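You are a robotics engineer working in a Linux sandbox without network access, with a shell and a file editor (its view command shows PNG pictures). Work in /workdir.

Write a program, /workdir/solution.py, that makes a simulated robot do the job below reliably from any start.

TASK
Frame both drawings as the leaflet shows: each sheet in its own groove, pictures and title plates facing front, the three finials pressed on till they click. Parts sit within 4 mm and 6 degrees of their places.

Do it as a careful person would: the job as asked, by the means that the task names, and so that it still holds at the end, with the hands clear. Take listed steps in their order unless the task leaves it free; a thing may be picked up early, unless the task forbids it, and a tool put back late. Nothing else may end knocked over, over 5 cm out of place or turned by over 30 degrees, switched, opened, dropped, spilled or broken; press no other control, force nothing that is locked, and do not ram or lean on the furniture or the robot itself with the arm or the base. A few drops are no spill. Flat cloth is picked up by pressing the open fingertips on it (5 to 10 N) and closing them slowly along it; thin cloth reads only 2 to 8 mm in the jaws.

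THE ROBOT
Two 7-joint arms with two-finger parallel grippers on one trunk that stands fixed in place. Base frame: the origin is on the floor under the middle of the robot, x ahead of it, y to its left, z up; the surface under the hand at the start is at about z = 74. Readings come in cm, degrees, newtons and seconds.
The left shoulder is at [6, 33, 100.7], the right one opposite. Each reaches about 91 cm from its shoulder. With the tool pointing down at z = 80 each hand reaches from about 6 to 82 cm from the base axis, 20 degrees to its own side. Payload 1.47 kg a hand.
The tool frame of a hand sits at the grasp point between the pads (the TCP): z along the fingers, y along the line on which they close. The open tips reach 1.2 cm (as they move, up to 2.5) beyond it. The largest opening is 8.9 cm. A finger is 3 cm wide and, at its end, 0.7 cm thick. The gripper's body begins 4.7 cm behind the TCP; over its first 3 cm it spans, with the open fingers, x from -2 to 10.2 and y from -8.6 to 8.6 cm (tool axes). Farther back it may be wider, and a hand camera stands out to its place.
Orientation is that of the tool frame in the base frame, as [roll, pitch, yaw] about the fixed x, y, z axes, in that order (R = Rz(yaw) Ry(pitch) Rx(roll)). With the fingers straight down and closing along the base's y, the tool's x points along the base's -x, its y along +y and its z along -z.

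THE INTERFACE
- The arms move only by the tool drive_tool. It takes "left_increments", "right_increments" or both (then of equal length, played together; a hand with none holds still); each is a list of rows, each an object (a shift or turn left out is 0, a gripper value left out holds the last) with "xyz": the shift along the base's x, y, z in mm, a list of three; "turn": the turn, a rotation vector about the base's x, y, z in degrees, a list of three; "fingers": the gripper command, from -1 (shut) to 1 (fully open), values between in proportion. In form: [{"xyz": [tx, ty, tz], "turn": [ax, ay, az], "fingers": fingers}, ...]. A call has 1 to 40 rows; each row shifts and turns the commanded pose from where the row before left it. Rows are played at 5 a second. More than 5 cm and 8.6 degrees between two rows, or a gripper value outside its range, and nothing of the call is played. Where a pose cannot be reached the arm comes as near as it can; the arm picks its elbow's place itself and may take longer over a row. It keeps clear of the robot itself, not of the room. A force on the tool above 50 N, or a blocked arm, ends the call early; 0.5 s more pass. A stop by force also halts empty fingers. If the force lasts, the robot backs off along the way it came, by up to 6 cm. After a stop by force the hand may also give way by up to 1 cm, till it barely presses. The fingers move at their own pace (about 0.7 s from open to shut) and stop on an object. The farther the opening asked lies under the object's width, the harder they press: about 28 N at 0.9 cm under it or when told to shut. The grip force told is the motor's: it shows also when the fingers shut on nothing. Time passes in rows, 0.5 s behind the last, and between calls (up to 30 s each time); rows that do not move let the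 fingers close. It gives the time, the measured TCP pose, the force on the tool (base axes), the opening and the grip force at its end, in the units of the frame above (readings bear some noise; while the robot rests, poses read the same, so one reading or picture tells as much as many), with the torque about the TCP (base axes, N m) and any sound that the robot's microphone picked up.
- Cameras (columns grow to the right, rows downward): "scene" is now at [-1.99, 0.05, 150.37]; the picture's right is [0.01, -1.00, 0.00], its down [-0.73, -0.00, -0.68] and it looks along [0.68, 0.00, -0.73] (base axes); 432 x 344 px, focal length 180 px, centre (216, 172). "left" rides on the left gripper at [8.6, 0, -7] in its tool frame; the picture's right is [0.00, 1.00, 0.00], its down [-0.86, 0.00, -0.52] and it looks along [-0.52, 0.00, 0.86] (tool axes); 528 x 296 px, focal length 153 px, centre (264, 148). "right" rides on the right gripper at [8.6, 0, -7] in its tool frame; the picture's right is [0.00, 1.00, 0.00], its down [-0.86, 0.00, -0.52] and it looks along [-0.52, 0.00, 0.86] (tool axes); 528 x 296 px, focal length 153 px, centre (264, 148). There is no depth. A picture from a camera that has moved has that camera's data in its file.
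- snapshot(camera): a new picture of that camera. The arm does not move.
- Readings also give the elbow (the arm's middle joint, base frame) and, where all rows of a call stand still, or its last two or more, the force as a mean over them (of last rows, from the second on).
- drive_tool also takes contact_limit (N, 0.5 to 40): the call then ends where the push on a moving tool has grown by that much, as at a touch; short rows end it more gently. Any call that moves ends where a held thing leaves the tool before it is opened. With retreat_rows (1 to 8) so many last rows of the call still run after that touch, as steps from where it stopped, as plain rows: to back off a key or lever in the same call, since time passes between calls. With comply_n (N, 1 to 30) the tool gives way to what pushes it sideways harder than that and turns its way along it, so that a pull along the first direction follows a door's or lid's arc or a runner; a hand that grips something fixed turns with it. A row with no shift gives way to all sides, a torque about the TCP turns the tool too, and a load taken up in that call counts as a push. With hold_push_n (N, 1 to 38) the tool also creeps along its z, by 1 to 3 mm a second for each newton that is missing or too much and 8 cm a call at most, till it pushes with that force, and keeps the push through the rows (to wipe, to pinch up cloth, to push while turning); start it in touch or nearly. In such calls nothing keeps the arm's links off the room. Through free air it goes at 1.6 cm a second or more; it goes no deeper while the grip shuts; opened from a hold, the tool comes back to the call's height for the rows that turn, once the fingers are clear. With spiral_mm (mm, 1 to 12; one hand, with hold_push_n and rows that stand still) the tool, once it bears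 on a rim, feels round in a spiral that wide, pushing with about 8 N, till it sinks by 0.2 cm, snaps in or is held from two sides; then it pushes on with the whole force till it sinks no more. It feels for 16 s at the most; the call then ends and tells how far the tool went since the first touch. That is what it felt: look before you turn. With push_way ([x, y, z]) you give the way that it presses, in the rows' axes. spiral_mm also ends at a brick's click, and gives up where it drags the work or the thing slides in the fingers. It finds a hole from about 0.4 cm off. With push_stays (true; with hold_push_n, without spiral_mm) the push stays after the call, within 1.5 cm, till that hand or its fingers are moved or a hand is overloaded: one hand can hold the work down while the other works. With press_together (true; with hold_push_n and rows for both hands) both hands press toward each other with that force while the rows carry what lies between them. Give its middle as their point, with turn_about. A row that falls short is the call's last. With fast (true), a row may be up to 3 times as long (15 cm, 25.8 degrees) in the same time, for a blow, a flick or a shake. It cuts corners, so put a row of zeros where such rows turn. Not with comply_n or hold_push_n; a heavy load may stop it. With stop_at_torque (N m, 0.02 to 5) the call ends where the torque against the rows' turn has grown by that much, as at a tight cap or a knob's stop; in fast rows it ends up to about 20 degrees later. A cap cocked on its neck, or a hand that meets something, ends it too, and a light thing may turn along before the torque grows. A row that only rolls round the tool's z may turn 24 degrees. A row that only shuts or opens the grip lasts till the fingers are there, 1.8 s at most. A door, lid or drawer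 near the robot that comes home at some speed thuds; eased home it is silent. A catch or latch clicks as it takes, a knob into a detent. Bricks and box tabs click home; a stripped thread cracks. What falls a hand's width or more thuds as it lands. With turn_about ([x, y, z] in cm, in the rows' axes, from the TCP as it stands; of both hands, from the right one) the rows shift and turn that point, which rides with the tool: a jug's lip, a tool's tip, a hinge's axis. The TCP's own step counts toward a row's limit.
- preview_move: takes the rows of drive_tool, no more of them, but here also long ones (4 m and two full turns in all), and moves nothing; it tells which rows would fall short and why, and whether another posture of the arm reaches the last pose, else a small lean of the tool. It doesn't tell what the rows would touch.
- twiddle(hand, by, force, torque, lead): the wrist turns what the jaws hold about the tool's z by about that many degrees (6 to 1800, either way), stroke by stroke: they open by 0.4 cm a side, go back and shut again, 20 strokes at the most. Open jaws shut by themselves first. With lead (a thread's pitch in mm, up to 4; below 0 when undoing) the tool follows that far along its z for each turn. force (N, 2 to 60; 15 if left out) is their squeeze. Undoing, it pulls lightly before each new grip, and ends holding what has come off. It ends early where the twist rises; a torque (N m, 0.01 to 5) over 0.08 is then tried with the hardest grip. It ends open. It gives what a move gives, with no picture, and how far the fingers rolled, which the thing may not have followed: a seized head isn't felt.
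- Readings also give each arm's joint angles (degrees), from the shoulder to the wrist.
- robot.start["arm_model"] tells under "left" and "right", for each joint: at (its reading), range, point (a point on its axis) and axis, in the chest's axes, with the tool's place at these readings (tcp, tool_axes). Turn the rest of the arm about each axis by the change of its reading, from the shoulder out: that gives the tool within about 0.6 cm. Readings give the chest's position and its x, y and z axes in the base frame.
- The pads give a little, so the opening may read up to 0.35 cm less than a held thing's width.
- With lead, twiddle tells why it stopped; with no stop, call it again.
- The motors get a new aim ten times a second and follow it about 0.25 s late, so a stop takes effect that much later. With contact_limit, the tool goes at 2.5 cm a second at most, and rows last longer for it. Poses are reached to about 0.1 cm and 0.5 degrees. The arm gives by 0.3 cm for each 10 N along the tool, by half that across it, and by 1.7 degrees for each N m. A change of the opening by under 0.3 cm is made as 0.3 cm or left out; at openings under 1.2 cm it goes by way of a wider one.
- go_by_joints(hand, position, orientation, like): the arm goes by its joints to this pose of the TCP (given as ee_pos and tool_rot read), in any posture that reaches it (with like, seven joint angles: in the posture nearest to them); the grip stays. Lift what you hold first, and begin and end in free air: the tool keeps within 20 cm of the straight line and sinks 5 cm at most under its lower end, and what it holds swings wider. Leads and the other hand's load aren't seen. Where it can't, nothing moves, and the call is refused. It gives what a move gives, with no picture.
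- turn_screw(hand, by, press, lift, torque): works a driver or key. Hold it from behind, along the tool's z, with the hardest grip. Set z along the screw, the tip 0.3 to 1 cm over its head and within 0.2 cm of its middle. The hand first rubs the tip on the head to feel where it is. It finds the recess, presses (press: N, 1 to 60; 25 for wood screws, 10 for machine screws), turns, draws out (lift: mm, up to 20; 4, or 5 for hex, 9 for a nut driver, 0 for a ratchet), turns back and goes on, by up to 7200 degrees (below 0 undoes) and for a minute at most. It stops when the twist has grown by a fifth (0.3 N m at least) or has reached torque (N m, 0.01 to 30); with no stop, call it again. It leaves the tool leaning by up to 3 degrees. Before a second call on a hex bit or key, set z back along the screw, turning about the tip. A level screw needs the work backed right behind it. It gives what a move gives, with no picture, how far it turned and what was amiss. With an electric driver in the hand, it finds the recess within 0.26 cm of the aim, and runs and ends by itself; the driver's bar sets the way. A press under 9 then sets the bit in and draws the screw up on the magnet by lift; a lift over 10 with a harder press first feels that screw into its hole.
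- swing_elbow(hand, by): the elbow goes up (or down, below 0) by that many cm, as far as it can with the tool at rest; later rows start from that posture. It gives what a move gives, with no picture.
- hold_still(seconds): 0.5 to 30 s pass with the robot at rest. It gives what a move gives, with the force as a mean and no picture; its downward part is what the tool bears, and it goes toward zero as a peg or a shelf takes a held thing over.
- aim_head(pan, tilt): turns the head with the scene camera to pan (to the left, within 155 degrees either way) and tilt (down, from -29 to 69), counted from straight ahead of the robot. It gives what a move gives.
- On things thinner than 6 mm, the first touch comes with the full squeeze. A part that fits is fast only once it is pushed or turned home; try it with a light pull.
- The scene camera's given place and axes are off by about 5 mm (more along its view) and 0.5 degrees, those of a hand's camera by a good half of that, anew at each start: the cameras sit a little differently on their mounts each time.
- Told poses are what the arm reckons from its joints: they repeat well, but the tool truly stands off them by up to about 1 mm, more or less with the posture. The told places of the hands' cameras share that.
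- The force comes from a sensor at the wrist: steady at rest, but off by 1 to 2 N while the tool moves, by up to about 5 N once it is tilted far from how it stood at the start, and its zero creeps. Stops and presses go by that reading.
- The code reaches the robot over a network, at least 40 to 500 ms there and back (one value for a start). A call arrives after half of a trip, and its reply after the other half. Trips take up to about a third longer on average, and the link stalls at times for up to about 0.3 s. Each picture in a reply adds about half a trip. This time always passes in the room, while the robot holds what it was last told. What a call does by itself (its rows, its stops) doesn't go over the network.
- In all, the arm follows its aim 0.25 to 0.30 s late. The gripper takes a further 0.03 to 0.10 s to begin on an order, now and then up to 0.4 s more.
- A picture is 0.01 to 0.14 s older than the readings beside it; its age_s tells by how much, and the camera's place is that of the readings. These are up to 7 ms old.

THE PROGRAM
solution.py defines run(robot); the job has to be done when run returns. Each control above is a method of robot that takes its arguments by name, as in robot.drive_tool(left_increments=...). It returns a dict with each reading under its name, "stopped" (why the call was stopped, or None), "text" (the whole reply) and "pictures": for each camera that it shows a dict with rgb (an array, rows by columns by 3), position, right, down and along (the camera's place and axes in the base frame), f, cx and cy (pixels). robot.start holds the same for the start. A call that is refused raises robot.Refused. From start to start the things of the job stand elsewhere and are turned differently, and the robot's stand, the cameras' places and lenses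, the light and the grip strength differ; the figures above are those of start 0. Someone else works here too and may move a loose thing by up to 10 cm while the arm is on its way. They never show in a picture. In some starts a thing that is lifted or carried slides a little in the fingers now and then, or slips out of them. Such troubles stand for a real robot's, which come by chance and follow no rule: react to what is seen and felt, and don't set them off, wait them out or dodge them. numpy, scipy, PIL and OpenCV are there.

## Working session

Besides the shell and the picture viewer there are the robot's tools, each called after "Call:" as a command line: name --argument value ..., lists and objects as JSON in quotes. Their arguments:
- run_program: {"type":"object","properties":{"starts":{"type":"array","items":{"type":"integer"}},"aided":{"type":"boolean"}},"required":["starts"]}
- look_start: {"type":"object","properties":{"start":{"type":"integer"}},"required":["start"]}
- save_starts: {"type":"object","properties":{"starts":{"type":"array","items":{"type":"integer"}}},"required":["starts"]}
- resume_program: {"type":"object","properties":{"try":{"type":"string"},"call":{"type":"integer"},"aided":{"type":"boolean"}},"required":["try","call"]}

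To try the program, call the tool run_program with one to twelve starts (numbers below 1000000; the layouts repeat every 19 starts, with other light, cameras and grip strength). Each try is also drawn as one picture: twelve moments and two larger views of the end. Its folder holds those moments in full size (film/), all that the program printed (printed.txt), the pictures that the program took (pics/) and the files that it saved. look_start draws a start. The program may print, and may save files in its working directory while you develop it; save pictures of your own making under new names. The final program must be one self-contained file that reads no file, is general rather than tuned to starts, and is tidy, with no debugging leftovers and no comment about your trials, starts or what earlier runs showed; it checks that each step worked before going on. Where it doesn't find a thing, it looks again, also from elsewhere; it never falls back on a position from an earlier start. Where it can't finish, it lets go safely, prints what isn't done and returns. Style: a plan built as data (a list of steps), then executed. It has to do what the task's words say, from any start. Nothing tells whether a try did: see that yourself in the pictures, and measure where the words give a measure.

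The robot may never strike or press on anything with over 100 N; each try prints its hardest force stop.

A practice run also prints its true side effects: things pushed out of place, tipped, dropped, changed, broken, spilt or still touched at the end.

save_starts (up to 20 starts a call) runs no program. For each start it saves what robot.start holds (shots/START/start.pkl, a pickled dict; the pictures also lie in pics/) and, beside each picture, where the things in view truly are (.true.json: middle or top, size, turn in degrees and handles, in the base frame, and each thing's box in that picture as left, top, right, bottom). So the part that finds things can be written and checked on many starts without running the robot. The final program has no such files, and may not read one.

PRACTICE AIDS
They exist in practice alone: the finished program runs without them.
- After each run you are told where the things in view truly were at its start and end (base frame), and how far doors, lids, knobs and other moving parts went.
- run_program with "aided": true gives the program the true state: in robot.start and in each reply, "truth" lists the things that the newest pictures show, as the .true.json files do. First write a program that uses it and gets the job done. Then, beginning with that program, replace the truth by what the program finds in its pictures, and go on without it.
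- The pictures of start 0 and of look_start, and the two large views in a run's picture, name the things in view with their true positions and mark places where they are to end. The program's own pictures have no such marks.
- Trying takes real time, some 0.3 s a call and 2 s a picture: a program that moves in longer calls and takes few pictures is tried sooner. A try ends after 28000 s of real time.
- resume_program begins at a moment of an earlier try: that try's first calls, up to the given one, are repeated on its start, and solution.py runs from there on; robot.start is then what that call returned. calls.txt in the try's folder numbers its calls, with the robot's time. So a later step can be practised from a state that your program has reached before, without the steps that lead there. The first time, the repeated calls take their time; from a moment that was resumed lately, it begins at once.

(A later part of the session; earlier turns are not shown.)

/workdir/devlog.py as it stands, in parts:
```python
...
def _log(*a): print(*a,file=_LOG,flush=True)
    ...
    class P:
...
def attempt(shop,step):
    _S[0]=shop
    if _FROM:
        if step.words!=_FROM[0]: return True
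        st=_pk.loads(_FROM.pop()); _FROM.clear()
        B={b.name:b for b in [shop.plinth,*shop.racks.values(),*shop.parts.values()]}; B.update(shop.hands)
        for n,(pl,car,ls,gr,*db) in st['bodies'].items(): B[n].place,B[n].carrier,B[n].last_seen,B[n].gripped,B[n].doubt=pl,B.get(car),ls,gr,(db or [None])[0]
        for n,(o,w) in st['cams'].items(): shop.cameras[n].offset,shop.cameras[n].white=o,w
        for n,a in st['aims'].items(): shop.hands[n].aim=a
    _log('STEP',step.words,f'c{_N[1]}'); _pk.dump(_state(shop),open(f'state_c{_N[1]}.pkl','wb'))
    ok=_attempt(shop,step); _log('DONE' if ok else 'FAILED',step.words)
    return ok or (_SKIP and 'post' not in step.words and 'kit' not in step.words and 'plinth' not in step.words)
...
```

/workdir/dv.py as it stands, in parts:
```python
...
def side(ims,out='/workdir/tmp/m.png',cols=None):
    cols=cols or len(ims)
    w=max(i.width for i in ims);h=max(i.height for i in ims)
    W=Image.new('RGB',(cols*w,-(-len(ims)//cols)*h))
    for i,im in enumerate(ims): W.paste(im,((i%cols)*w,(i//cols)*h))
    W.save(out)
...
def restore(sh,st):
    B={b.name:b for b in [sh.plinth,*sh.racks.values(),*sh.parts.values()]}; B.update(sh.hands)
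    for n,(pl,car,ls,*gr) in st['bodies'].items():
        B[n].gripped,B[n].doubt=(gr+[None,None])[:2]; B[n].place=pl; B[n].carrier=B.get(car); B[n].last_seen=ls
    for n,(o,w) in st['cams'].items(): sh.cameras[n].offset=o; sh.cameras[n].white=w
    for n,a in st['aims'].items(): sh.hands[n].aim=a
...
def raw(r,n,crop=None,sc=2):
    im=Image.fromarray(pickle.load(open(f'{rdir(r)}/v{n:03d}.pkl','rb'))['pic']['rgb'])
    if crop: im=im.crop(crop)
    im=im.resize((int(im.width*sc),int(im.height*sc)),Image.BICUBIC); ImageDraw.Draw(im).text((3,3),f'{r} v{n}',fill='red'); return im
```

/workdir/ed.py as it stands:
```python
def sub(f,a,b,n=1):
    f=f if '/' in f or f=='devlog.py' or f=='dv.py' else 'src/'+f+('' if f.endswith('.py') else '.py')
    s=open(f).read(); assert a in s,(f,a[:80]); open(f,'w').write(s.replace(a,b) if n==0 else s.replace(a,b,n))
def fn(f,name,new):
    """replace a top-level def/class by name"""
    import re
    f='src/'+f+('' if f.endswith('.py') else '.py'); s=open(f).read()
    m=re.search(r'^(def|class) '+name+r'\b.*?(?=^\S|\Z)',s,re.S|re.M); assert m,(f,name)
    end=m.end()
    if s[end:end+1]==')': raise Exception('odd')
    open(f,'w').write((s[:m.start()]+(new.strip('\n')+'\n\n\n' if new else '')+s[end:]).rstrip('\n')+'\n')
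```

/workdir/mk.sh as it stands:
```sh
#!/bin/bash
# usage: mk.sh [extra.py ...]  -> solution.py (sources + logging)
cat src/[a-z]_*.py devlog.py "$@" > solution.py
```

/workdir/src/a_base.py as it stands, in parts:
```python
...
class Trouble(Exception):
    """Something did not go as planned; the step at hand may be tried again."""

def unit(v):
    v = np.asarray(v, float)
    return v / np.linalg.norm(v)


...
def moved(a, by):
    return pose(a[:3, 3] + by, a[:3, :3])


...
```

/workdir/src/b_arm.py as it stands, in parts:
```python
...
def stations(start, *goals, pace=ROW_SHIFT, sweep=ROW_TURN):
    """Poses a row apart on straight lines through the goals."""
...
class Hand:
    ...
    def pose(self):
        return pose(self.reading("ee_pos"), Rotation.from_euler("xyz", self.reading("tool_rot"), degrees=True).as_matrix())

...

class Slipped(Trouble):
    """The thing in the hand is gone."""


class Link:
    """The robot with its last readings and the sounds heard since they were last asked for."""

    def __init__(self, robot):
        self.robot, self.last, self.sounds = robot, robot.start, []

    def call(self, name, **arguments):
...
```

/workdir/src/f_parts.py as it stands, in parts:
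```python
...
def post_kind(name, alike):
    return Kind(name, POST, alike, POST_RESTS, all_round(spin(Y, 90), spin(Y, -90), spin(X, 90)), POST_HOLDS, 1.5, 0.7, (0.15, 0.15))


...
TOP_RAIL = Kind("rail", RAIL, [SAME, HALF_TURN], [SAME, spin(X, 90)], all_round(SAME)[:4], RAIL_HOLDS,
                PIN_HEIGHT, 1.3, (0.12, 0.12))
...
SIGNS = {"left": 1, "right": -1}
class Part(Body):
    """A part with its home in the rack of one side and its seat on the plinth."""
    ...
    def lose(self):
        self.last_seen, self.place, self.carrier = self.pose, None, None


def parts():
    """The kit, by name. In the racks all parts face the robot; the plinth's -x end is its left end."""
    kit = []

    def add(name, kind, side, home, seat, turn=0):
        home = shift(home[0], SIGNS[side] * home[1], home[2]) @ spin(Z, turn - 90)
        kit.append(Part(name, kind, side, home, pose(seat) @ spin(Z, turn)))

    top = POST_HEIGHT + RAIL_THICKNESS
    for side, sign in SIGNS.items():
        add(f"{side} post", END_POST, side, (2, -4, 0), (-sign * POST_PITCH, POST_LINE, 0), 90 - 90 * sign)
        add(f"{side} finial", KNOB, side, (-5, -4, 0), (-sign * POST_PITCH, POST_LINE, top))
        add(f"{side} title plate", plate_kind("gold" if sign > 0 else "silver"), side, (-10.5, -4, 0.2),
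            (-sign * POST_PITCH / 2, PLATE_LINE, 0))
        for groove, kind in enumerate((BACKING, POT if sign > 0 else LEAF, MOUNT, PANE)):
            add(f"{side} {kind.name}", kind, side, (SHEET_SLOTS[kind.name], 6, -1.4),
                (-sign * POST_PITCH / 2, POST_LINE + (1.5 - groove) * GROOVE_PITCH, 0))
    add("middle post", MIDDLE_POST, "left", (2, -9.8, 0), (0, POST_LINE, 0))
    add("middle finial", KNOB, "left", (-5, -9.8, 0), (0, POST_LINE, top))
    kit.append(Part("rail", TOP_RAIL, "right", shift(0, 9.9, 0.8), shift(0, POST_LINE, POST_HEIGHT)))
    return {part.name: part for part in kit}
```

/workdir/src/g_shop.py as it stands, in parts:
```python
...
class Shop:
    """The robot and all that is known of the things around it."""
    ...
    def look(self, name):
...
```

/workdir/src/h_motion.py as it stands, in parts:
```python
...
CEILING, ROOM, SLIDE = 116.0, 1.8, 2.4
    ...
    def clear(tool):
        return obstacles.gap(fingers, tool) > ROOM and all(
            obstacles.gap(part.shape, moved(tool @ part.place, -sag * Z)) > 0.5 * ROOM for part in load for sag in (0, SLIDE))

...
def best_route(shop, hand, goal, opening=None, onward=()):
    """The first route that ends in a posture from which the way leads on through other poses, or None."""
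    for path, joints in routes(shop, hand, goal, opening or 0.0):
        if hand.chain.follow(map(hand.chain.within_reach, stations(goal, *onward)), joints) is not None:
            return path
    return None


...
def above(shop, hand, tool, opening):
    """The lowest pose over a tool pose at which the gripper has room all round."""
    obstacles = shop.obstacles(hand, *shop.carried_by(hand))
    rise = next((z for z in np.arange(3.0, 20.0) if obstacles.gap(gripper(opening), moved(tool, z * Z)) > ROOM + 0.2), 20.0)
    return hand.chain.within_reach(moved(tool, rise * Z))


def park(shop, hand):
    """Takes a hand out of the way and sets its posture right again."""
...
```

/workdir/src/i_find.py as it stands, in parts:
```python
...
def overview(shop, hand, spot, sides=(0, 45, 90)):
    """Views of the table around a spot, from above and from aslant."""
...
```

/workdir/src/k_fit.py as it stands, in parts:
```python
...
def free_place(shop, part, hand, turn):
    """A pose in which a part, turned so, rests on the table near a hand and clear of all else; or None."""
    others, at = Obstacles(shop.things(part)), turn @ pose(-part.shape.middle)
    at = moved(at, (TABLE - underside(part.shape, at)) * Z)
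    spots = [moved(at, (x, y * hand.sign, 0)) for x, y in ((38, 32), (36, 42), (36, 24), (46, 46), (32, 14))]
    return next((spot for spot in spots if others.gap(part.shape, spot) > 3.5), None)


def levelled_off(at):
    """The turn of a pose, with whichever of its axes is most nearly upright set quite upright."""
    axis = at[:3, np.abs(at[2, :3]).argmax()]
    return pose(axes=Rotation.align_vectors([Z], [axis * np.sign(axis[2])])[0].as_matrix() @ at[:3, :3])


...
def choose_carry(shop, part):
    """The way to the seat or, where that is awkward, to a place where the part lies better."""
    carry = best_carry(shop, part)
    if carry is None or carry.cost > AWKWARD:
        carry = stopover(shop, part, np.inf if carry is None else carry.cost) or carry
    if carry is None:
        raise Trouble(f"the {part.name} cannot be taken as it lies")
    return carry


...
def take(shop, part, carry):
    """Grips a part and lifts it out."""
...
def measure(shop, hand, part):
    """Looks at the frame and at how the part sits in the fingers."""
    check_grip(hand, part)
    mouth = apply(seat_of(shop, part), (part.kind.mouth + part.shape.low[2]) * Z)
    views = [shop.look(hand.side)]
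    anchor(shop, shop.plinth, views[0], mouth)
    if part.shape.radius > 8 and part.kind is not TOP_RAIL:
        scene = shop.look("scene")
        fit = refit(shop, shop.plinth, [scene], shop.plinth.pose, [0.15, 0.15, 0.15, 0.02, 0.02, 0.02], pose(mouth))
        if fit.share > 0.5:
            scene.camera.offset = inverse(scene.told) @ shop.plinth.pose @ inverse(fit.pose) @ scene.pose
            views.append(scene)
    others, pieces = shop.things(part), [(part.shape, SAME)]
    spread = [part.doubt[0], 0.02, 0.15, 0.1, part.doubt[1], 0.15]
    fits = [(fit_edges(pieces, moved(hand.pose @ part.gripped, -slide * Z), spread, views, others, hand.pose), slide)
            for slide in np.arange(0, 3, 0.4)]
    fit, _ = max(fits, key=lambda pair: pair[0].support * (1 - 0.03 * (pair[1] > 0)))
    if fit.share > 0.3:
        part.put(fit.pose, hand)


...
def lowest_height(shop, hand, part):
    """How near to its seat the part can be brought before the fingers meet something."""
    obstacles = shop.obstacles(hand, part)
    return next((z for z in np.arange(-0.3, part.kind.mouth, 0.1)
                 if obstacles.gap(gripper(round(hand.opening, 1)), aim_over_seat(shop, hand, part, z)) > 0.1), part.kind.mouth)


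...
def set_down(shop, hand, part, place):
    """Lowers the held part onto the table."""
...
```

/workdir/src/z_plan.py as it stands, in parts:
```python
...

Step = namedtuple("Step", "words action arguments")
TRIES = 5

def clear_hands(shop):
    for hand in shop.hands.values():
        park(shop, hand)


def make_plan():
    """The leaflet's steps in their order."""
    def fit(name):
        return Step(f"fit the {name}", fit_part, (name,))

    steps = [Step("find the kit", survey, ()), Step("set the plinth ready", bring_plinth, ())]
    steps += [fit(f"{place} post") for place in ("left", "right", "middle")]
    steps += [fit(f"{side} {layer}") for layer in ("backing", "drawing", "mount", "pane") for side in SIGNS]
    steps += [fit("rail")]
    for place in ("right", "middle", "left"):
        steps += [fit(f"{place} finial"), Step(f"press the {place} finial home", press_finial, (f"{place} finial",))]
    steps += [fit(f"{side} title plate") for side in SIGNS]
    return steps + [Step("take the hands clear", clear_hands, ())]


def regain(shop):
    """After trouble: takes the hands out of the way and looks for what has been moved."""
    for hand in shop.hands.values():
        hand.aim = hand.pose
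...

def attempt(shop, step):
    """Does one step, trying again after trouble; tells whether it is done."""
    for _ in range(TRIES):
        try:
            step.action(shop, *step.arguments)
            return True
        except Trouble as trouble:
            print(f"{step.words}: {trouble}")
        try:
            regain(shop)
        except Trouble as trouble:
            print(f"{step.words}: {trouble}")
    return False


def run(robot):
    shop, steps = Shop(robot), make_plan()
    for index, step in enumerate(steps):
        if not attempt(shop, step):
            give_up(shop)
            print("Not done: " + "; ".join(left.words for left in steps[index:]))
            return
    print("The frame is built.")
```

```bash
cd /workdir; ./py - <<E
from ed import *
sub('k_fit','''    fit, _ = max(fits, key=lambda pair: pair[0].support * (1 - 0.03 * (pair[1] > 0)))
''','''    wariness = fits[0][0].length * 0.035
    fit, _ = max(fits, key=lambda pair: pair[0].support - 0.35 * pair[0].length - wariness * (pair[1] + 1.5 * (pair[1] > 0)))
''')
sub('k_fit','np.arange(-0.3, part.kind.mouth, 0.1)','np.arange(-0.8, part.kind.mouth, 0.1)')
sub('k_fit','''        raise Trouble(f"the {part.name} cannot be taken as it lies")''','''        raise Blocked(f"the {part.name} cannot be taken as it lies")''')
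sub('f_parts','POST_HOLDS, 1.5, 0.7,','POST_HOLDS, 1.5, 0.95,')
sub('b_arm','''class Slipped(Trouble):
    """The thing in the hand is gone."""


''','')
sub('a_base','''def unit(v):''','''class Slipped(Trouble):
    """The thing in the hand is gone."""


class Blocked(Trouble):
    """Something stands in the way; other steps may clear it."""


def unit(v):''')
s=open('src/z_plan.py').read()
s=s.replace('"words action arguments")\nTRIES = 5','"stage words action arguments")\nTRIES = 4')
open('src/z_plan.py','w').write(s)
fn('z_plan','make_plan','''
def make_plan():
    """The steps in the leaflet's order. Those of one stage may be done in any order."""
    def stage(kind, places, action=fit_part):
        return [Step(kind, f"fit the {place} {kind}", action, (f"{place} {kind}",)) for place in places]

    return [Step("survey", "find the kit", survey, ()),
            Step("plinth", "set the plinth ready", bring_plinth, ()),
            *stage("post", ("left", "right", "middle")),
            *stage("backing", SIGNS),
            *stage("drawing", SIGNS),
            *stage("mount", SIGNS),
            *stage("pane", SIGNS),
            *stage("rail", ("top",)),
            *stage("finial", ("right", "left", "middle"), press_finial),
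            *stage("title plate", SIGNS),
            Step("end", "take the hands clear", clear_hands, ())]
''')
sub('f_parts','Part("rail", TOP_RAIL','Part("top rail", TOP_RAIL')
fn('z_plan','give_up','''
def empty_hands(shop):
    """Puts down what a hand still holds and takes the hands clear."""
    with contextlib.suppress(Trouble):
        for part in [part for part in shop.parts.values() if part.held]:
            place = free_place(shop, part, part.carrier, levelled_off(part.pose))
            if place is not None:
                set_down(shop, part.carrier, part, place)
        clear_hands(shop)
''')
fn('z_plan','attempt','''
def attempt(shop, step):
    """Does one step, trying again after trouble; tells whether it is done."""
    for _ in range(TRIES):
        try:
            step.action(shop, *step.arguments)
            return True
        except Trouble as trouble:
            print(f"{step.words}: {trouble}")
            if isinstance(trouble, Blocked):
                break
        with contextlib.suppress(Trouble):
            regain(shop)
    empty_hands(shop)
    return False
''')
fn('z_plan','run','''
def run(robot):
    shop, waiting = Shop(robot), make_plan()
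    while waiting:
        stage = [step for step in waiting if step.stage == waiting[0].stage]
        for step in stage * ROUNDS:
            if step in waiting and attempt(shop, step):
                waiting.remove(step)
        if any(step in waiting for step in stage):
            print("Not done: " + "; ".join(step.words for step in waiting))
            return
    print("The frame is built.")
''')
sub('z_plan','TRIES = 4','TRIES, ROUNDS = 4, 3')
sub('dv.py',"    B={b.name:b for b in [sh.plinth,*sh.racks.values(),*sh.parts.values()]}; B.update(sh.hands)\n","    B={b.name:b for b in [sh.plinth,*sh.racks.values(),*sh.parts.values()]}; B.update(sh.hands); B['rail']=B['top rail']\n")
sub('devlog.py',"*shop.parts.values()]}; B.update(shop.hands)\n","*shop.parts.values()]}; B.update(shop.hands); B['rail']=B['top rail']\n")
E
cat > tmp/dropx.py <<'E'
import random as _r
def fit_part(shop,name):
    part=shop.parts[name]
    if 'post' in name: return _fp(shop,name)
    if 'rail' in name: 
        clear_hands(shop); shop.look('scene'); raise SystemExit
    _r.seed(name+str(round(shop.plinth.pose[0,3],2)))
    if ('backing' in name or 'drawing' in name) and _r.random()<0.5: return _fp(shop,name)
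    take(shop,part,choose_carry(shop,part)); hand=part.carrier
    hover=moved(part.carry.leave,(part.kind.mouth+SLIDE+1.0)*Z)
    path=best_route(shop,hand,above(shop,hand,moved(hover,-3*Z),2.2))
    path=stations(hand.aim,*path); k=_r.randrange(1,len(path)+1); P=[hand.aim]+path[:k+2]
    rows=[{"xyz":(10*w).tolist(),"turn":t.tolist()} for w,t in map(between,P,P[1:])]; rows[k-1]['fingers']=-0.7
    at=path[k-1]@part.place
    shop.link.call('drive_tool',**{hand.side+'_increments':rows}); hand.aim=P[-1]
    part.lose(); park(shop,hand)
    views=overview(shop,hand,at[:3,3],(45,))
    key={'drawing':'study'}.get(part.kind.name,part.kind.name); c=[t for t in views[0].truth if key in t['name']] if views else []
    _log('DROP',name,k,len(path),'from',at[:3,3],'view',views[0].n if views else None,[(t['centre'],t['yaw'],t['tilt']) for t in c]); park(shop,hand)
import sys
_fp=_FP
E
sed -i '1i _FP=fit_part' tmp/dropx.py; cat >> tmp/dropx.py <<'E'
_mp=make_plan
def make_plan(): return [s._replace(action=fit_part) if s.action is _FP else s for s in _mp()]
TRIES=1; ROUNDS=1; _SKIP=True
E
./mk.sh tmp/dropx.py; ./py -c "import solution" && rm -f log.txt
```

```text
(no output)
```

Call:
run_program --starts '[2,8,11,13,14,10]' --aided true

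```text
start 2: the program ran to its end; ended at 112 s after 72 calls; force stops 0; side effects: none; picture: runs/025_start2/film.png
truly, at the start (base frame, cm): frame plinth middle [57.7, -1.2, 75.2], turned -174.0 degrees; end post middle [64.0, 29.0, 82.9], turned -90.0 degrees; middle post middle [64.0, 23.2, 82.9], turned -90.0 degrees; end post middle [64.0, -23.0, 82.9], turned 90.0 degrees; glazing pane middle [60.5, 39.0, 81.1], turned -90.0 degrees; window mount middle [55.8, 39.0, 81.2], turned -90.0 degrees; pot study middle [51.5, 39.0, 81.1], turned -90.0 degrees; backing board middle [65.0, 39.0, 81.1], turned -90.0 degrees; gold title plate middle [51.5, 29.0, 76.4], turned -90.0 degrees; glazing pane middle [60.5, -33.0, 81.1], turned -90.0 degrees; window mount middle [55.8, -33.0, 81.2], turned -90.0 degrees; leaf study middle [51.5, -33.0, 81.1], turned -90.0 degrees; backing board middle [65.0, -33.0, 81.1], turned -90.0 degrees; silver title plate middle [51.5, -23.0, 76.4], turned -90.0 degrees; top rail middle [62.0, -17.1, 77.2], turned 0.0 degrees; finial middle [57.0, 29.0, 77.3], turned -90.0 degrees
truly, at the end (base frame, cm): frame plinth middle [49.4, -2.0, 75.2], turned -174.0 degrees; end post middle [64.0, 29.0, 82.9], turned -90.0 degrees; middle post middle [64.0, 23.2, 82.9], turned -90.0 degrees; end post middle [64.0, -23.0, 82.9], turned 90.0 degrees; glazing pane middle [60.5, 39.0, 81.1], turned -90.0 degrees; window mount middle [55.8, 39.0, 81.2], turned -90.0 degrees; pot study middle [51.5, 39.0, 81.1], turned -90.0 degrees; backing board middle [65.0, 39.0, 81.1], turned -90.0 degrees; gold title plate middle [51.5, 29.0, 76.4], turned -90.0 degrees; glazing pane middle [60.5, -33.0, 81.1], turned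 -90.0 degrees; window mount middle [55.8, -33.0, 81.2], turned -90.0 degrees; leaf study middle [51.5, -33.0, 81.1], turned -90.0 degrees; backing board middle [65.0, -33.0, 81.1], turned -90.0 degrees; silver title plate middle [51.5, -23.0, 76.4], turned -90.0 degrees; top rail middle [62.0, -17.1, 77.2], turned 0.0 degrees; finial middle [57.0, 29.0, 77.3], turned -90.0 degrees
set the plinth ready: the plinth does not come to its place
Not done: set the plinth ready; fit the left post; fit the right post; fit the middle post; fit the left backing; fit the right backing; fit the left drawing; fit the right drawing; fit the left mount; fit the right mount; fit the left pane; fit the right pane; fit the top rail; fit the right finial; fit the left finial; fit the middle finial; fit the left title plate; fit the right title plate; take the hands clear
calls 72 views 27 cpu 10

start 8: the program ran to its end; ended at 89 s after 38 calls; force stops 0; side effects: none; picture: runs/025_start8/film.png
truly, at the start (base frame, cm): frame plinth middle [68.9, -17.1, 75.2], turned -3.0 degrees; end post middle [74.0, 19.0, 82.9], turned -90.0 degrees; middle post middle [74.0, 13.2, 82.9], turned -90.0 degrees; end post middle [74.0, -33.0, 82.9], turned 90.0 degrees; glazing pane middle [70.5, 29.0, 81.1], turned -90.0 degrees; window mount middle [65.8, 29.0, 81.2], turned -90.0 degrees; pot study middle [61.5, 29.0, 81.1], turned -90.0 degrees; backing board middle [75.0, 29.0, 81.1], turned -90.0 degrees; gold title plate middle [61.5, 19.0, 76.4], turned -90.0 degrees; glazing pane middle [70.5, -43.0, 81.1], turned -90.0 degrees; window mount middle [65.8, -43.0, 81.2], turned -90.0 degrees; leaf study middle [61.5, -43.0, 81.1], turned -90.0 degrees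; backing board middle [75.0, -43.0, 81.1], turned -90.0 degrees; silver title plate middle [61.5, -33.0, 76.4], turned -90.0 degrees; top rail middle [72.0, -27.1, 77.2], turned 0.0 degrees; finial middle [67.0, 19.0, 77.3], turned -90.0 degrees
truly, at the end (base frame, cm): frame plinth middle [63.8, -5.6, 75.2], turned -61.0 degrees; end post middle [74.0, 19.0, 82.9], turned -90.0 degrees; middle post middle [74.0, 13.2, 82.9], turned -90.0 degrees; end post middle [74.0, -33.0, 82.9], turned 90.0 degrees; glazing pane middle [70.5, 29.0, 81.1], turned -90.0 degrees; window mount middle [65.8, 29.0, 81.2], turned -90.0 degrees; pot study middle [61.5, 29.0, 81.1], turned -90.0 degrees; backing board middle [75.0, 29.0, 81.1], turned -90.0 degrees; gold title plate middle [61.5, 19.0, 76.4], turned -90.0 degrees; glazing pane middle [70.5, -43.0, 81.1], turned -90.0 degrees; window mount middle [65.8, -43.0, 81.2], turned -90.0 degrees; leaf study middle [61.5, -43.0, 81.1], turned -90.0 degrees; backing board middle [75.0, -43.0, 81.1], turned -90.0 degrees; silver title plate middle [61.5, -33.0, 76.4], turned -90.0 degrees; top rail middle [72.0, -27.1, 77.2], turned 0.0 degrees; finial middle [67.0, 19.0, 77.3], turned -90.0 degrees
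set the plinth ready: the plinth is not where it was
Not done: set the plinth ready; fit the left post; fit the right post; fit the middle post; fit the left backing; fit the right backing; fit the left drawing; fit the right drawing; fit the left mount; fit the right mount; fit the left pane; fit the right pane; fit the top rail; fit the right finial; fit the left finial; fit the middle finial; fit the left title plate; fit the right title plate; take the hands clear
calls 38 views 14 cpu 6

start 11: the program ran to its end; ended at 398 s after 212 calls; force stops 0; side effects: none; picture: runs/025_start11/film.png
truly, at the start (base frame, cm): frame plinth middle [65.9, 0.1, 75.2], turned -152.0 degrees; end post middle [68.0, 28.2, 82.9], turned -94.0 degrees; middle post middle [67.6, 22.4, 82.9], turned -94.0 degrees; end post middle [69.0, -23.0, 82.9], turned 90.0 degrees; glazing pane middle [65.1, 38.4, 81.1], turned -94.0 degrees; window mount middle [60.8, 38.7, 81.2], turned -94.0 degrees; pot study middle [56.2, 39.0, 81.1], turned -94.0 degrees; backing board middle [69.6, 38.1, 81.1], turned -94.0 degrees; gold title plate middle [55.5, 29.0, 76.4], turned -94.0 degrees; glazing pane middle [65.5, -33.0, 81.1], turned -90.0 degrees; window mount middle [60.8, -33.0, 81.2], turned -90.0 degrees; leaf study middle [56.5, -33.0, 81.1], turned -90.0 degrees; backing board middle [70.0, -33.0, 81.1], turned -90.0 degrees; silver title plate middle [56.5, -23.0, 76.4], turned -90.0 degrees; top rail middle [67.0, -17.1, 77.2], turned 0.0 degrees; finial middle [61.4, 30.9, 76.7], turned 28.0 degrees
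truly, at the end (base frame, cm): frame plinth middle [54.3, 3.1, 75.2], turned -93.0 degrees; end post middle [56.4, 15.2, 83.5], turned -94.0 degrees; middle post middle [55.7, 3.0, 83.5], turned -93.0 degrees; end post middle [55.0, -9.2, 83.5], turned 87.0 degrees; glazing pane middle [49.3, 29.8, 75.5], turned 2.0 degrees; window mount middle [73.2, 8.9, 74.1], turned -85.0 degrees; pot study middle [43.9, 33.9, 74.1], turned -107.0 degrees; backing board middle [56.9, 9.1, 83.2], turned -93.0 degrees; gold title plate middle [55.7, 28.9, 76.4], turned -94.0 degrees; glazing pane middle [72.6, -32.9, 75.9], turned -90.0 degrees; window mount middle [53.9, -32.5, 75.9], turned -97.0 degrees; leaf study middle [55.7, -3.2, 83.2], turned -93.0 degrees; backing board middle [58.7, -3.8, 79.2], turned 177.0 degrees; silver title plate middle [56.5, -23.0, 76.4], turned -90.0 degrees; top rail middle [67.0, -17.1, 77.2], turned 0.0 degrees; finial middle [61.5, 30.9, 76.7], turned 28.0 degrees
calls 212 views 56 cpu 15

start 13: the program ran to its end; ended at 403 s after 208 calls; force stops 0; side effects: none; picture: runs/025_start13/film.png
truly, at the start (base frame, cm): frame plinth middle [57.0, 4.3, 75.2], turned -8.0 degrees; end post middle [64.0, 24.0, 82.9], turned -90.0 degrees; middle post middle [64.0, 18.2, 82.9], turned -90.0 degrees; end post middle [64.0, -28.0, 82.9], turned 90.0 degrees; glazing pane middle [60.5, 34.0, 81.1], turned -90.0 degrees; window mount middle [55.8, 34.0, 81.2], turned -90.0 degrees; pot study middle [51.5, 34.0, 81.1], turned -90.0 degrees; backing board middle [65.0, 34.0, 81.1], turned -90.0 degrees; gold title plate middle [51.5, 24.0, 76.4], turned -90.0 degrees; glazing pane middle [60.5, -38.0, 81.1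], turned -90.0 degrees; window mount middle [55.8, -38.0, 81.2], turned -90.0 degrees; leaf study middle [51.5, -38.0, 81.1], turned -90.0 degrees; backing board middle [65.0, -38.0, 81.1], turned -90.0 degrees; silver title plate middle [51.5, -28.0, 76.4], turned -90.0 degrees; top rail middle [62.0, -22.1, 77.2], turned 0.0 degrees; finial middle [56.7, 22.6, 76.7], turned 49.0 degrees
truly, at the end (base frame, cm): frame plinth middle [51.9, -2.0, 75.2], turned -87.0 degrees; end post middle [52.6, 10.3, 83.5], turned -87.0 degrees; middle post middle [53.3, -1.9, 83.5], turned -87.0 degrees; end post middle [54.0, -14.1, 83.5], turned 94.0 degrees; glazing pane middle [64.4, -0.8, 74.1], turned 28.0 degrees; window mount middle [56.0, 34.0, 81.1], turned -90.0 degrees; pot study middle [53.3, 4.1, 83.2], turned -87.0 degrees; backing board middle [53.9, 4.2, 83.2], turned -87.0 degrees; gold title plate middle [51.5, 24.0, 76.4], turned -90.0 degrees; glazing pane middle [65.5, -11.3, 74.4], turned 11.0 degrees; window mount middle [48.6, -37.7, 77.0], turned -94.0 degrees; leaf study middle [46.0, -31.3, 76.3], turned -96.0 degrees; backing board middle [64.7, -25.2, 77.6], turned 179.0 degrees; top rail middle [62.0, -22.1, 77.2], turned 0.0 degrees; finial middle [56.7, 22.6, 76.7], turned 49.0 degrees; finial middle [57.0, 18.2, 77.3], turned -90.0 degrees
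calls 208 views 56 cpu 16

start 14: the program ran to its end; ended at 377 s after 196 calls; force stops 0; side effects: none; picture: runs/025_start14/film.png
truly, at the start (base frame, cm): frame plinth middle [59.7, -3.0, 75.2], turned 8.0 degrees; end post middle [63.3, 24.7, 82.9], turned -93.0 degrees; middle post middle [63.0, 18.9, 82.9], turned -93.0 degrees; end post middle [62.7, -28.5, 82.9], turned 94.0 degrees; glazing pane middle [60.4, 34.9, 81.1], turned -93.0 degrees; window mount middle [55.7, 35.2, 81.2], turned -93.0 degrees; pot study middle [51.4, 35.4, 81.1], turned -93.0 degrees; backing board middle [64.9, 34.6, 81.1], turned -93.0 degrees; gold title plate middle [50.8, 25.5, 76.4], turned -93.0 degrees; glazing pane middle [60.0, -38.8, 81.1], turned -86.0 degrees; window mount middle [55.3, -39.1, 81.2], turned -86.0 degrees; leaf study middle [51.0, -39.4, 81.1], turned -86.0 degrees; backing board middle [64.4, -38.4, 81.1], turned -86.0 degrees; silver title plate middle [50.3, -29.4, 76.4], turned -86.0 degrees; top rail middle [60.3, -22.8, 77.2], turned 4.0 degrees; finial middle [58.0, 23.9, 76.7], turned -136.0 degrees
truly, at the end (base frame, cm): frame plinth middle [51.1, -1.6, 75.2], turned -86.0 degrees; end post middle [51.6, 10.7, 83.5], turned -86.0 degrees; middle post middle [52.4, -1.5, 83.5], turned -86.0 degrees; end post middle [53.4, -13.6, 83.5], turned 95.0 degrees; glazing pane middle [63.0, 28.1, 77.0], turned -32.0 degrees; window mount middle [56.2, 39.9, 80.7], turned -94.0 degrees; pot study middle [51.1, 35.5, 81.1], turned -93.0 degrees; backing board middle [43.6, 23.0, 75.3], turned -85.0 degrees; gold title plate middle [50.8, 25.5, 76.4], turned -93.0 degrees; glazing pane middle [59.6,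 -38.9, 81.8], turned -86.0 degrees; window mount middle [46.2, -25.4, 76.4], turned 5.0 degrees; leaf study middle [43.8, -40.0, 75.3], turned -86.0 degrees; backing board middle [54.1, 1.7, 81.8], turned -176.0 degrees; silver title plate middle [50.2, -29.4, 76.4], turned -86.0 degrees; top rail middle [60.3, -22.8, 77.2], turned 4.0 degrees; finial middle [58.1, 24.0, 76.7], turned -140.0 degrees
calls 196 views 48 cpu 15

start 10: the program ran to its end; ended at 403 s after 223 calls; force stops 0; side effects: none; picture: runs/025_start10/film.png
truly, at the start (base frame, cm): frame plinth middle [66.5, 3.8, 75.2], turned 101.0 degrees; end post middle [68.6, 30.5, 82.9], turned -91.0 degrees; middle post middle [68.6, 24.7, 82.9], turned -91.0 degrees; end post middle [69.0, -23.0, 82.9], turned 90.0 degrees; glazing pane middle [65.3, 40.6, 81.1], turned -91.0 degrees; window mount middle [60.6, 40.7, 81.2], turned -91.0 degrees; pot study middle [56.3, 40.7, 81.1], turned -91.0 degrees; backing board middle [69.8, 40.5, 81.1], turned -91.0 degrees; gold title plate middle [56.1, 30.7, 76.4], turned -91.0 degrees; glazing pane middle [65.5, -33.0, 81.1], turned -90.0 degrees; window mount middle [60.8, -33.0, 81.2], turned -90.0 degrees; leaf study middle [56.5, -33.0, 81.1], turned -90.0 degrees; backing board middle [70.0, -33.0, 81.1], turned -90.0 degrees; silver title plate middle [56.5, -23.0, 76.4], turned -90.0 degrees; top rail middle [67.0, -17.1, 77.2], turned 0.0 degrees; finial middle [63.0, 30.2, 76.7], turned -9.0 degrees
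truly, at the end (base frame, cm): frame plinth middle [54.1, 3.5, 75.2], turned -92.0 degrees; end post middle [55.9, 15.8, 83.5], turned -92.0 degrees; middle post middle [55.5, 3.7, 83.5], turned -91.0 degrees; end post middle [55.0, -9.3, 83.6], turned 88.0 degrees; glazing pane middle [47.0, 38.2, 75.2], turned 139.0 degrees; window mount middle [48.3, 27.1, 75.2], turned -88.0 degrees; pot study middle [56.0, 9.8, 83.2], turned -92.0 degrees; backing board middle [56.7, 9.8, 83.2], turned -92.0 degrees; gold title plate middle [56.3, 30.7, 76.4], turned -91.0 degrees; glazing pane middle [55.9, -2.3, 92.8], turned -110.0 degrees; window mount middle [54.6, -2.0, 92.5], turned -94.0 degrees; leaf study middle [70.8, -0.3, 74.1], turned -119.0 degrees; backing board middle [56.2, -2.6, 83.2], turned -93.0 degrees; silver title plate middle [56.5, -23.0, 76.4], turned -90.0 degrees; top rail middle [67.0, -17.1, 77.2], turned 0.0 degrees; finial middle [63.0, 30.2, 76.7], turned -9.0 degrees
calls 223 views 60 cpu 20
```

```bash
cd /workdir; awk '/STEP set the plinth/{f=1} f' runs/025_start2/log.txt | cut -c1-170 | head -50; echo; awk '/STEP set the plinth/{f=1} /STEP fit/{f=0} f' runs/019_start2/log.txt | cut -c1-170 | head -30
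```

```text
STEP set the plinth ready c23
 best_shove left cost 0 n 16/16 to [51.89  3.01 76.4 ] -90 [0.2s]
   c24 t54.2 drive l n39 [57.38, 1.05, 81.63] F [-0.1, 0.0, 0.4] op 6.19  
   c25 view 12 left
 anchor plinth share 0.46 len 117 at [57.71 -1.09 76.44] -173.5 err [8.31 0.91 0.04] yaw 0.5 tilt 0 [0.1s]
   c26 t55.4 drive l n1 [57.58, 1.12, 79.85] F [0.0, -1.0, 1.7] op 6.19  
   c27 t56.8 drive l n4 [57.51, 1.14, 79.09] F [-0.2, 0.2, 1.2] op 6.19 stopped in row 4 (left hand): the force on th 
   c28 t58.1 drive l n3 [57.49, 1.19, 86.15] F [-0.4, -0.2, 0.4] op 6.19  
   c29 view 13 left
 anchor plinth share 0.39 len 97 at [57.63 -1.09 76.43] -173.6 err [8.23 0.91 0.03] yaw 0.4 tilt 0 [0.1s]
 best_shove left cost 0 n 16/16 to [51.89  3.01 76.4 ] -90 [0.1s]
   c30 t60.5 drive l n5 [57.32, 1.22, 81.56] F [-0.2, -0.2, 0.1] op 6.19  
   c31 view 14 left
 anchor plinth share 0.44 len 118 at [57.8  -1.09 76.42] -173.6 err [8.4  0.91 0.02] yaw 0.4 tilt 0 [0.1s]
   c32 t61.8 drive l n1 [57.55, 1.2, 79.61] F [-0.2, -0.4, 0.2] op 6.19  
   c33 t63.2 drive l n4 [57.58, 1.15, 79.14] F [-0.2, -0.4, 0.2] op 6.19 stopped in row 4 (left hand): the force on th 
   c34 t64.5 drive l n3 [57.55, 1.16, 86.2] F [-0.2, -0.2, 0.2] op 6.19  
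   c35 view 15 left
 anchor plinth share 0.38 len 101 at [57.69 -1.1  76.42] -173.7 err [8.29 0.9  0.02] yaw 0.3 tilt 0 [0.1s]
 best_shove left cost 0 n 16/16 to [51.89  3.01 76.4 ] -90 [0.1s]
   c36 t66.9 drive l n5 [57.46, 1.15, 81.49] F [-0.1, -0.3, 0.2] op 6.19  
   c37 view 16 left
 anchor plinth share 0.44 len 118 at [57.69 -1.1  76.45] -173.6 err [8.29 0.9  0.05] yaw 0.4 tilt 0 [0.1s]
   c38 t68.2 drive l n1 [57.38, 1.16, 79.5] F [-0.1, 0.1, -0.5] op 6.19  
   c39 t69.5 drive l n4 [57.43, 1.13, 79.1] F [0.1, -0.2, 0.6] op 6.19 stopped in row 3 (left hand): the force on th 
   c40 t70.8 drive l n3 [57.42, 1.11, 86.13] F [-0.3, -0.2, 0.2] op 6.19  
   c41 view 17 left
 anchor plinth share 0.41 len 98 at [57.63 -1.1  76.43] -173.5 err [8.23 0.9  0.03] yaw 0.5 tilt 0 [0.1s]
 best_shove left cost 0 n 16/16 to [51.89  3.01 76.4 ] -90 [0.1s]
   c42 t73.1 drive l n5 [57.4, 1.19, 81.53] F [0.0, -0.4, 0.1] op 6.19  
   c43 view 18 left
 anchor plinth share 0.43 len 117 at [57.66 -1.12 76.44] -173.6 err [8.26 0.88 0.04] yaw 0.4 tilt 0 [0.1s]
   c44 t74.4 drive l n1 [57.33, 1.15, 79.52] F [-0.3, -0.3, -0.6] op 6.19  
   c45 t76.0 drive l n4 [57.5, 1.1, 79.1] F [-0.1, -0.1, 0.1] op 6.19 stopped in row 4 (left hand): the force on th 
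   c46 t77.2 drive l n3 [57.44, 1.14, 86.16] F [-0.3, -0.2, 0.1] op 6.19  
   c47 view 19 left
 anchor plinth share 0.41 len 98 at [57.75 -1.08 76.42] -173.6 err [8.35 0.92 0.02] yaw 0.4 tilt 0 [0.1s]
 best_shove left cost 0 n 16/16 to [51.89  3.01 76.4 ] -90 [0.1s]
   c48 t79.5 drive l n5 [57.52, 1.18, 81.52] F [0.1, -0.1, 0.3] op 6.19  
   c49 view 20 left
 anchor plinth share 0.44 len 118 at [57.78 -1.11 76.45] -173.6 err [8.38 0.89 0.05] yaw 0.4 tilt 0 [0.1s]
   c50 t80.8 drive l n1 [57.48, 1.15, 79.56] F [0.0, 0.0, 0.3] op 6.19  
   c51 t82.2 drive l n4 [57.49, 1.17, 79.13] F [-0.1, -0.2, 0.1] op 6.19 stopped in row 3 (left hand): the force on th 
   c52 t83.5 drive l n3 [57.54, 1.14, 86.17] F [-0.1, -0.4, 0.2] op 6.19  
   c53 view 21 left
 anchor plinth share 0.42 len 97 at [57.85 -1.06 76.43] -173.4 err [8.45 0.94 0.03] yaw 0.6 tilt 0 [0.1s]
 best_shove left cost 0 n 16/16 to [51.89  3.01 76.4 ] -90 [0.1s]
   c54 t85.8 drive l n5 [57.54, 1.19, 81.48] F [-0.1, -0.1, 0.0] op 6.19  
   c55 view 22 left
 anchor plinth share 0.43 len 118 at [57.82 -1.07 76.45] -173.5 err [8.42 0.93 0.05] yaw 0.5 tilt 0 [0.1s]

STEP set the plinth ready c23
 best_shove left cost 0 n 16/16 to [51.88  3.   76.4 ] -90 [0.2s]
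   c24 t54.5 drive l n39 [57.35, 1.05, 81.62] F [-0.2, -0.2, 0.2] op 6.19  
   c25 view 12 left
 anchor plinth share 0.75 len 116 at [57.87 -1.19 76.41] -173.4 err [0.17 0.01 0.01] yaw 0.6 tilt 0 [0.0s]
   c26 t56.5 drive l n1 [57.65, 1.08, 79.6] F [-0.2, 0.0, 0.1] op 6.19  
   c27 t58.7 drive l n4 [57.65, 1.06, 78.61] F [-0.3, -0.3, 0.6] op 6.19  
   c28 t60.3 drive l n1 [57.64, 1.04, 78.67] F [-2.1, 0.0, 3.9] op 5.04  
   c29 t64.7 drive l n15 [49.58, 3.31, 78.6] F [-2.0, -0.3, 0.7] op 5.24  
   c30 t65.7 drive l n1 [49.75, 3.26, 78.63] F [-0.5, -2.5, 0.4] op 6.16  
   c31 t67.0 drive l n3 [49.69, 3.26, 85.63] F [-0.1, -0.4, 0.1] op 6.19  
   c32 view 13 left
 anchor plinth share 0.79 len 100 at [51.66  3.27 76.39] -98.0 err [-0.04  0.17 -0.01] yaw 0.0 tilt 0 [0.1s]
DONE set the plinth ready
```

```bash
cd /workdir; grep -h "^DROP" runs/025_*/log.txt | cut -c1-220; cat runs/025_*/printed.txt | grep -v "^calls" | cut -c1-150
```

```text
DROP right drawing 13 14 from [55.67 -2.58 96.36] view 51 [([56.0, 9.7, 83.2], -92.0, 0), ([70.8, -0.3, 74.1], -119.0, 90)]
DROP left mount 9 14 from [58.11 25.21 96.44] view 53 [([50.6, 27.3, 76.3], -93.0, 108), ([60.8, -33.0, 81.2], -90.0, 1)]
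DROP right mount 13 14 from [55.05 -2.54 96.44] view 55 [([50.6, 27.3, 76.3], -93.0, 108), ([54.7, -2.1, 92.6], -93.0, 53)]
DROP left pane 11 15 from [58.33 20.02 96.36] view 57 [([47.0, 38.2, 75.2], 139.0, 86), ([65.5, -33.0, 81.1], -90.0, 0)]
DROP right pane 13 15 from [55.64 -5.95 96.36] view 59 [([47.0, 38.2, 75.2], 139.0, 86), ([55.9, -2.3, 92.8], -110.0, 53)]
DROP right backing 11 15 from [ 60.86 -13.21  96.35] view 39 [([56.9, 9.2, 83.2], -93.0, 0), ([58.7, -3.8, 79.2], 177.0, 90)]
DROP left drawing 7 14 from [56.32 31.41 96.47] view 41 [([51.1, 32.6, 76.5], -89.0, 109), ([56.5, -33.0, 81.1], -90.0, 0)]
DROP left mount 13 14 from [55.67  9.1  96.43] view 49 [([73.2, 8.9, 74.1], -85.0, 90), ([60.8, -33.0, 81.2], -90.0, 1)]
DROP right mount 4 14 from [ 61.03 -32.85  92.41] view 51 [([73.2, 8.9, 74.1], -85.0, 90), ([53.9, -32.5, 75.9], -97.0, 90)]
DROP left pane 5 14 from [65.29 38.25 96.43] view 53 [([49.3, 29.8, 75.5], 2.0, 89), ([65.5, -33.0, 81.1], -90.0, 0)]
DROP right pane 1 14 from [ 65.51 -32.95  80.49] view 55 [([49.3, 29.8, 75.5], 2.0, 89), ([72.6, -32.9, 75.9], -90.0, 90)]
DROP right backing 13 14 from [54.77 -7.82 96.52] view 39 [([53.9, 4.2, 83.2], -86.0, 0), ([64.7, -25.2, 77.6], 179.0, 104)]
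DROP right drawing 7 14 from [ 52.21 -30.58  96.41] view 47 [([53.3, 4.1, 83.2], -86.0, 0), ([47.1, -31.4, 76.6], -98.0, 109)]
DROP left mount 1 14 from [56.11 34.17 80.42] view 49 [([56.0, 34.0, 81.2], -90.0, 0), ([55.8, -38.0, 81.2], -90.0, 1)]
DROP right mount 5 14 from [ 56.13 -37.83  96.41] view 51 [([56.0, 34.0, 81.2], -90.0, 0), ([48.6, -37.7, 77.0], -94.0, 104)]
DROP left pane 11 14 from [54.27 11.64 96.42] view 53 [([64.4, -0.8, 74.1], 28.0, 90), ([60.5, -38.0, 81.1], -90.0, 0)]
DROP right pane 9 14 from [ 56.72 -22.85  96.29] view 55 [([64.4, -0.8, 74.1], 28.0, 90), ([65.5, -11.3, 74.4], 11.0, 89)]
DROP left backing 9 15 from [59.64 21.4  96.42] view 33 [([53.0, 24.1, 78.4], -84.0, 99), ([64.4, -38.4, 81.1], -86.0, 0)]
DROP right backing 13 15 from [ 55.   -10.79  96.45] view 35 [([53.0, 24.1, 78.4], -84.0, 99), ([54.1, 1.7, 81.8], -176.0, 90)]
DROP left drawing 3 14 from [51.6  35.64 88.44] view 37 [([51.7, 35.4, 81.1], -93.0, 3), ([51.0, -39.4, 81.1], -86.0, 0)]
DROP right drawing 5 14 from [ 50.96 -39.36  96.45] view 39 [([51.7, 35.4, 81.1], -93.0, 3), ([43.8, -40.0, 75.3], -86.0, 100)]
DROP left mount 2 14 from [56.11 35.46 84.36] view 41 [([54.5, 35.6, 81.7], -93.0, 30), ([55.3, -39.1, 81.2], -86.0, 1)]
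DROP right mount 12 14 from [ 52.97 -11.58  96.38] view 43 [([54.5, 35.6, 81.7], -93.0, 30), ([46.2, -25.4, 76.4], 5.0, 90)]
DROP left pane 9 14 from [55.86 19.73 96.38] view 45 [([63.0, 28.1, 77.0], -32.0, 99), ([60.0, -38.8, 81.1], -86.0, 0)]
DROP right pane 2 14 from [ 59.88 -38.59  84.51] view 47 [([63.0, 28.1, 77.0], -32.0, 99), ([59.6, -38.9, 81.8], -86.0, 8)]
set the plinth ready: the plinth does not come to its place
Not done: set the plinth ready; fit the left post; fit the right post; fit the middle post; fit the left backing; fit the right backing; fit the left 
set the plinth ready: the plinth is not where it was
Not done: set the plinth ready; fit the left post; fit the right post; fit the middle post; fit the left backing; fit the right backing; fit the left 
```

```bash
cd /workdir; ./py - <<E
from dv import *
side([raw('025_start13',53,sc=1.5),raw('025_start13',55,sc=1.5),raw('025_start11',53,sc=1.5),raw('025_start11',55,sc=1.5),raw('025_start14',45,sc=1.5),raw('025_start10',59,sc=1.5)],cols=2)
E
```

```text
(no output)
```

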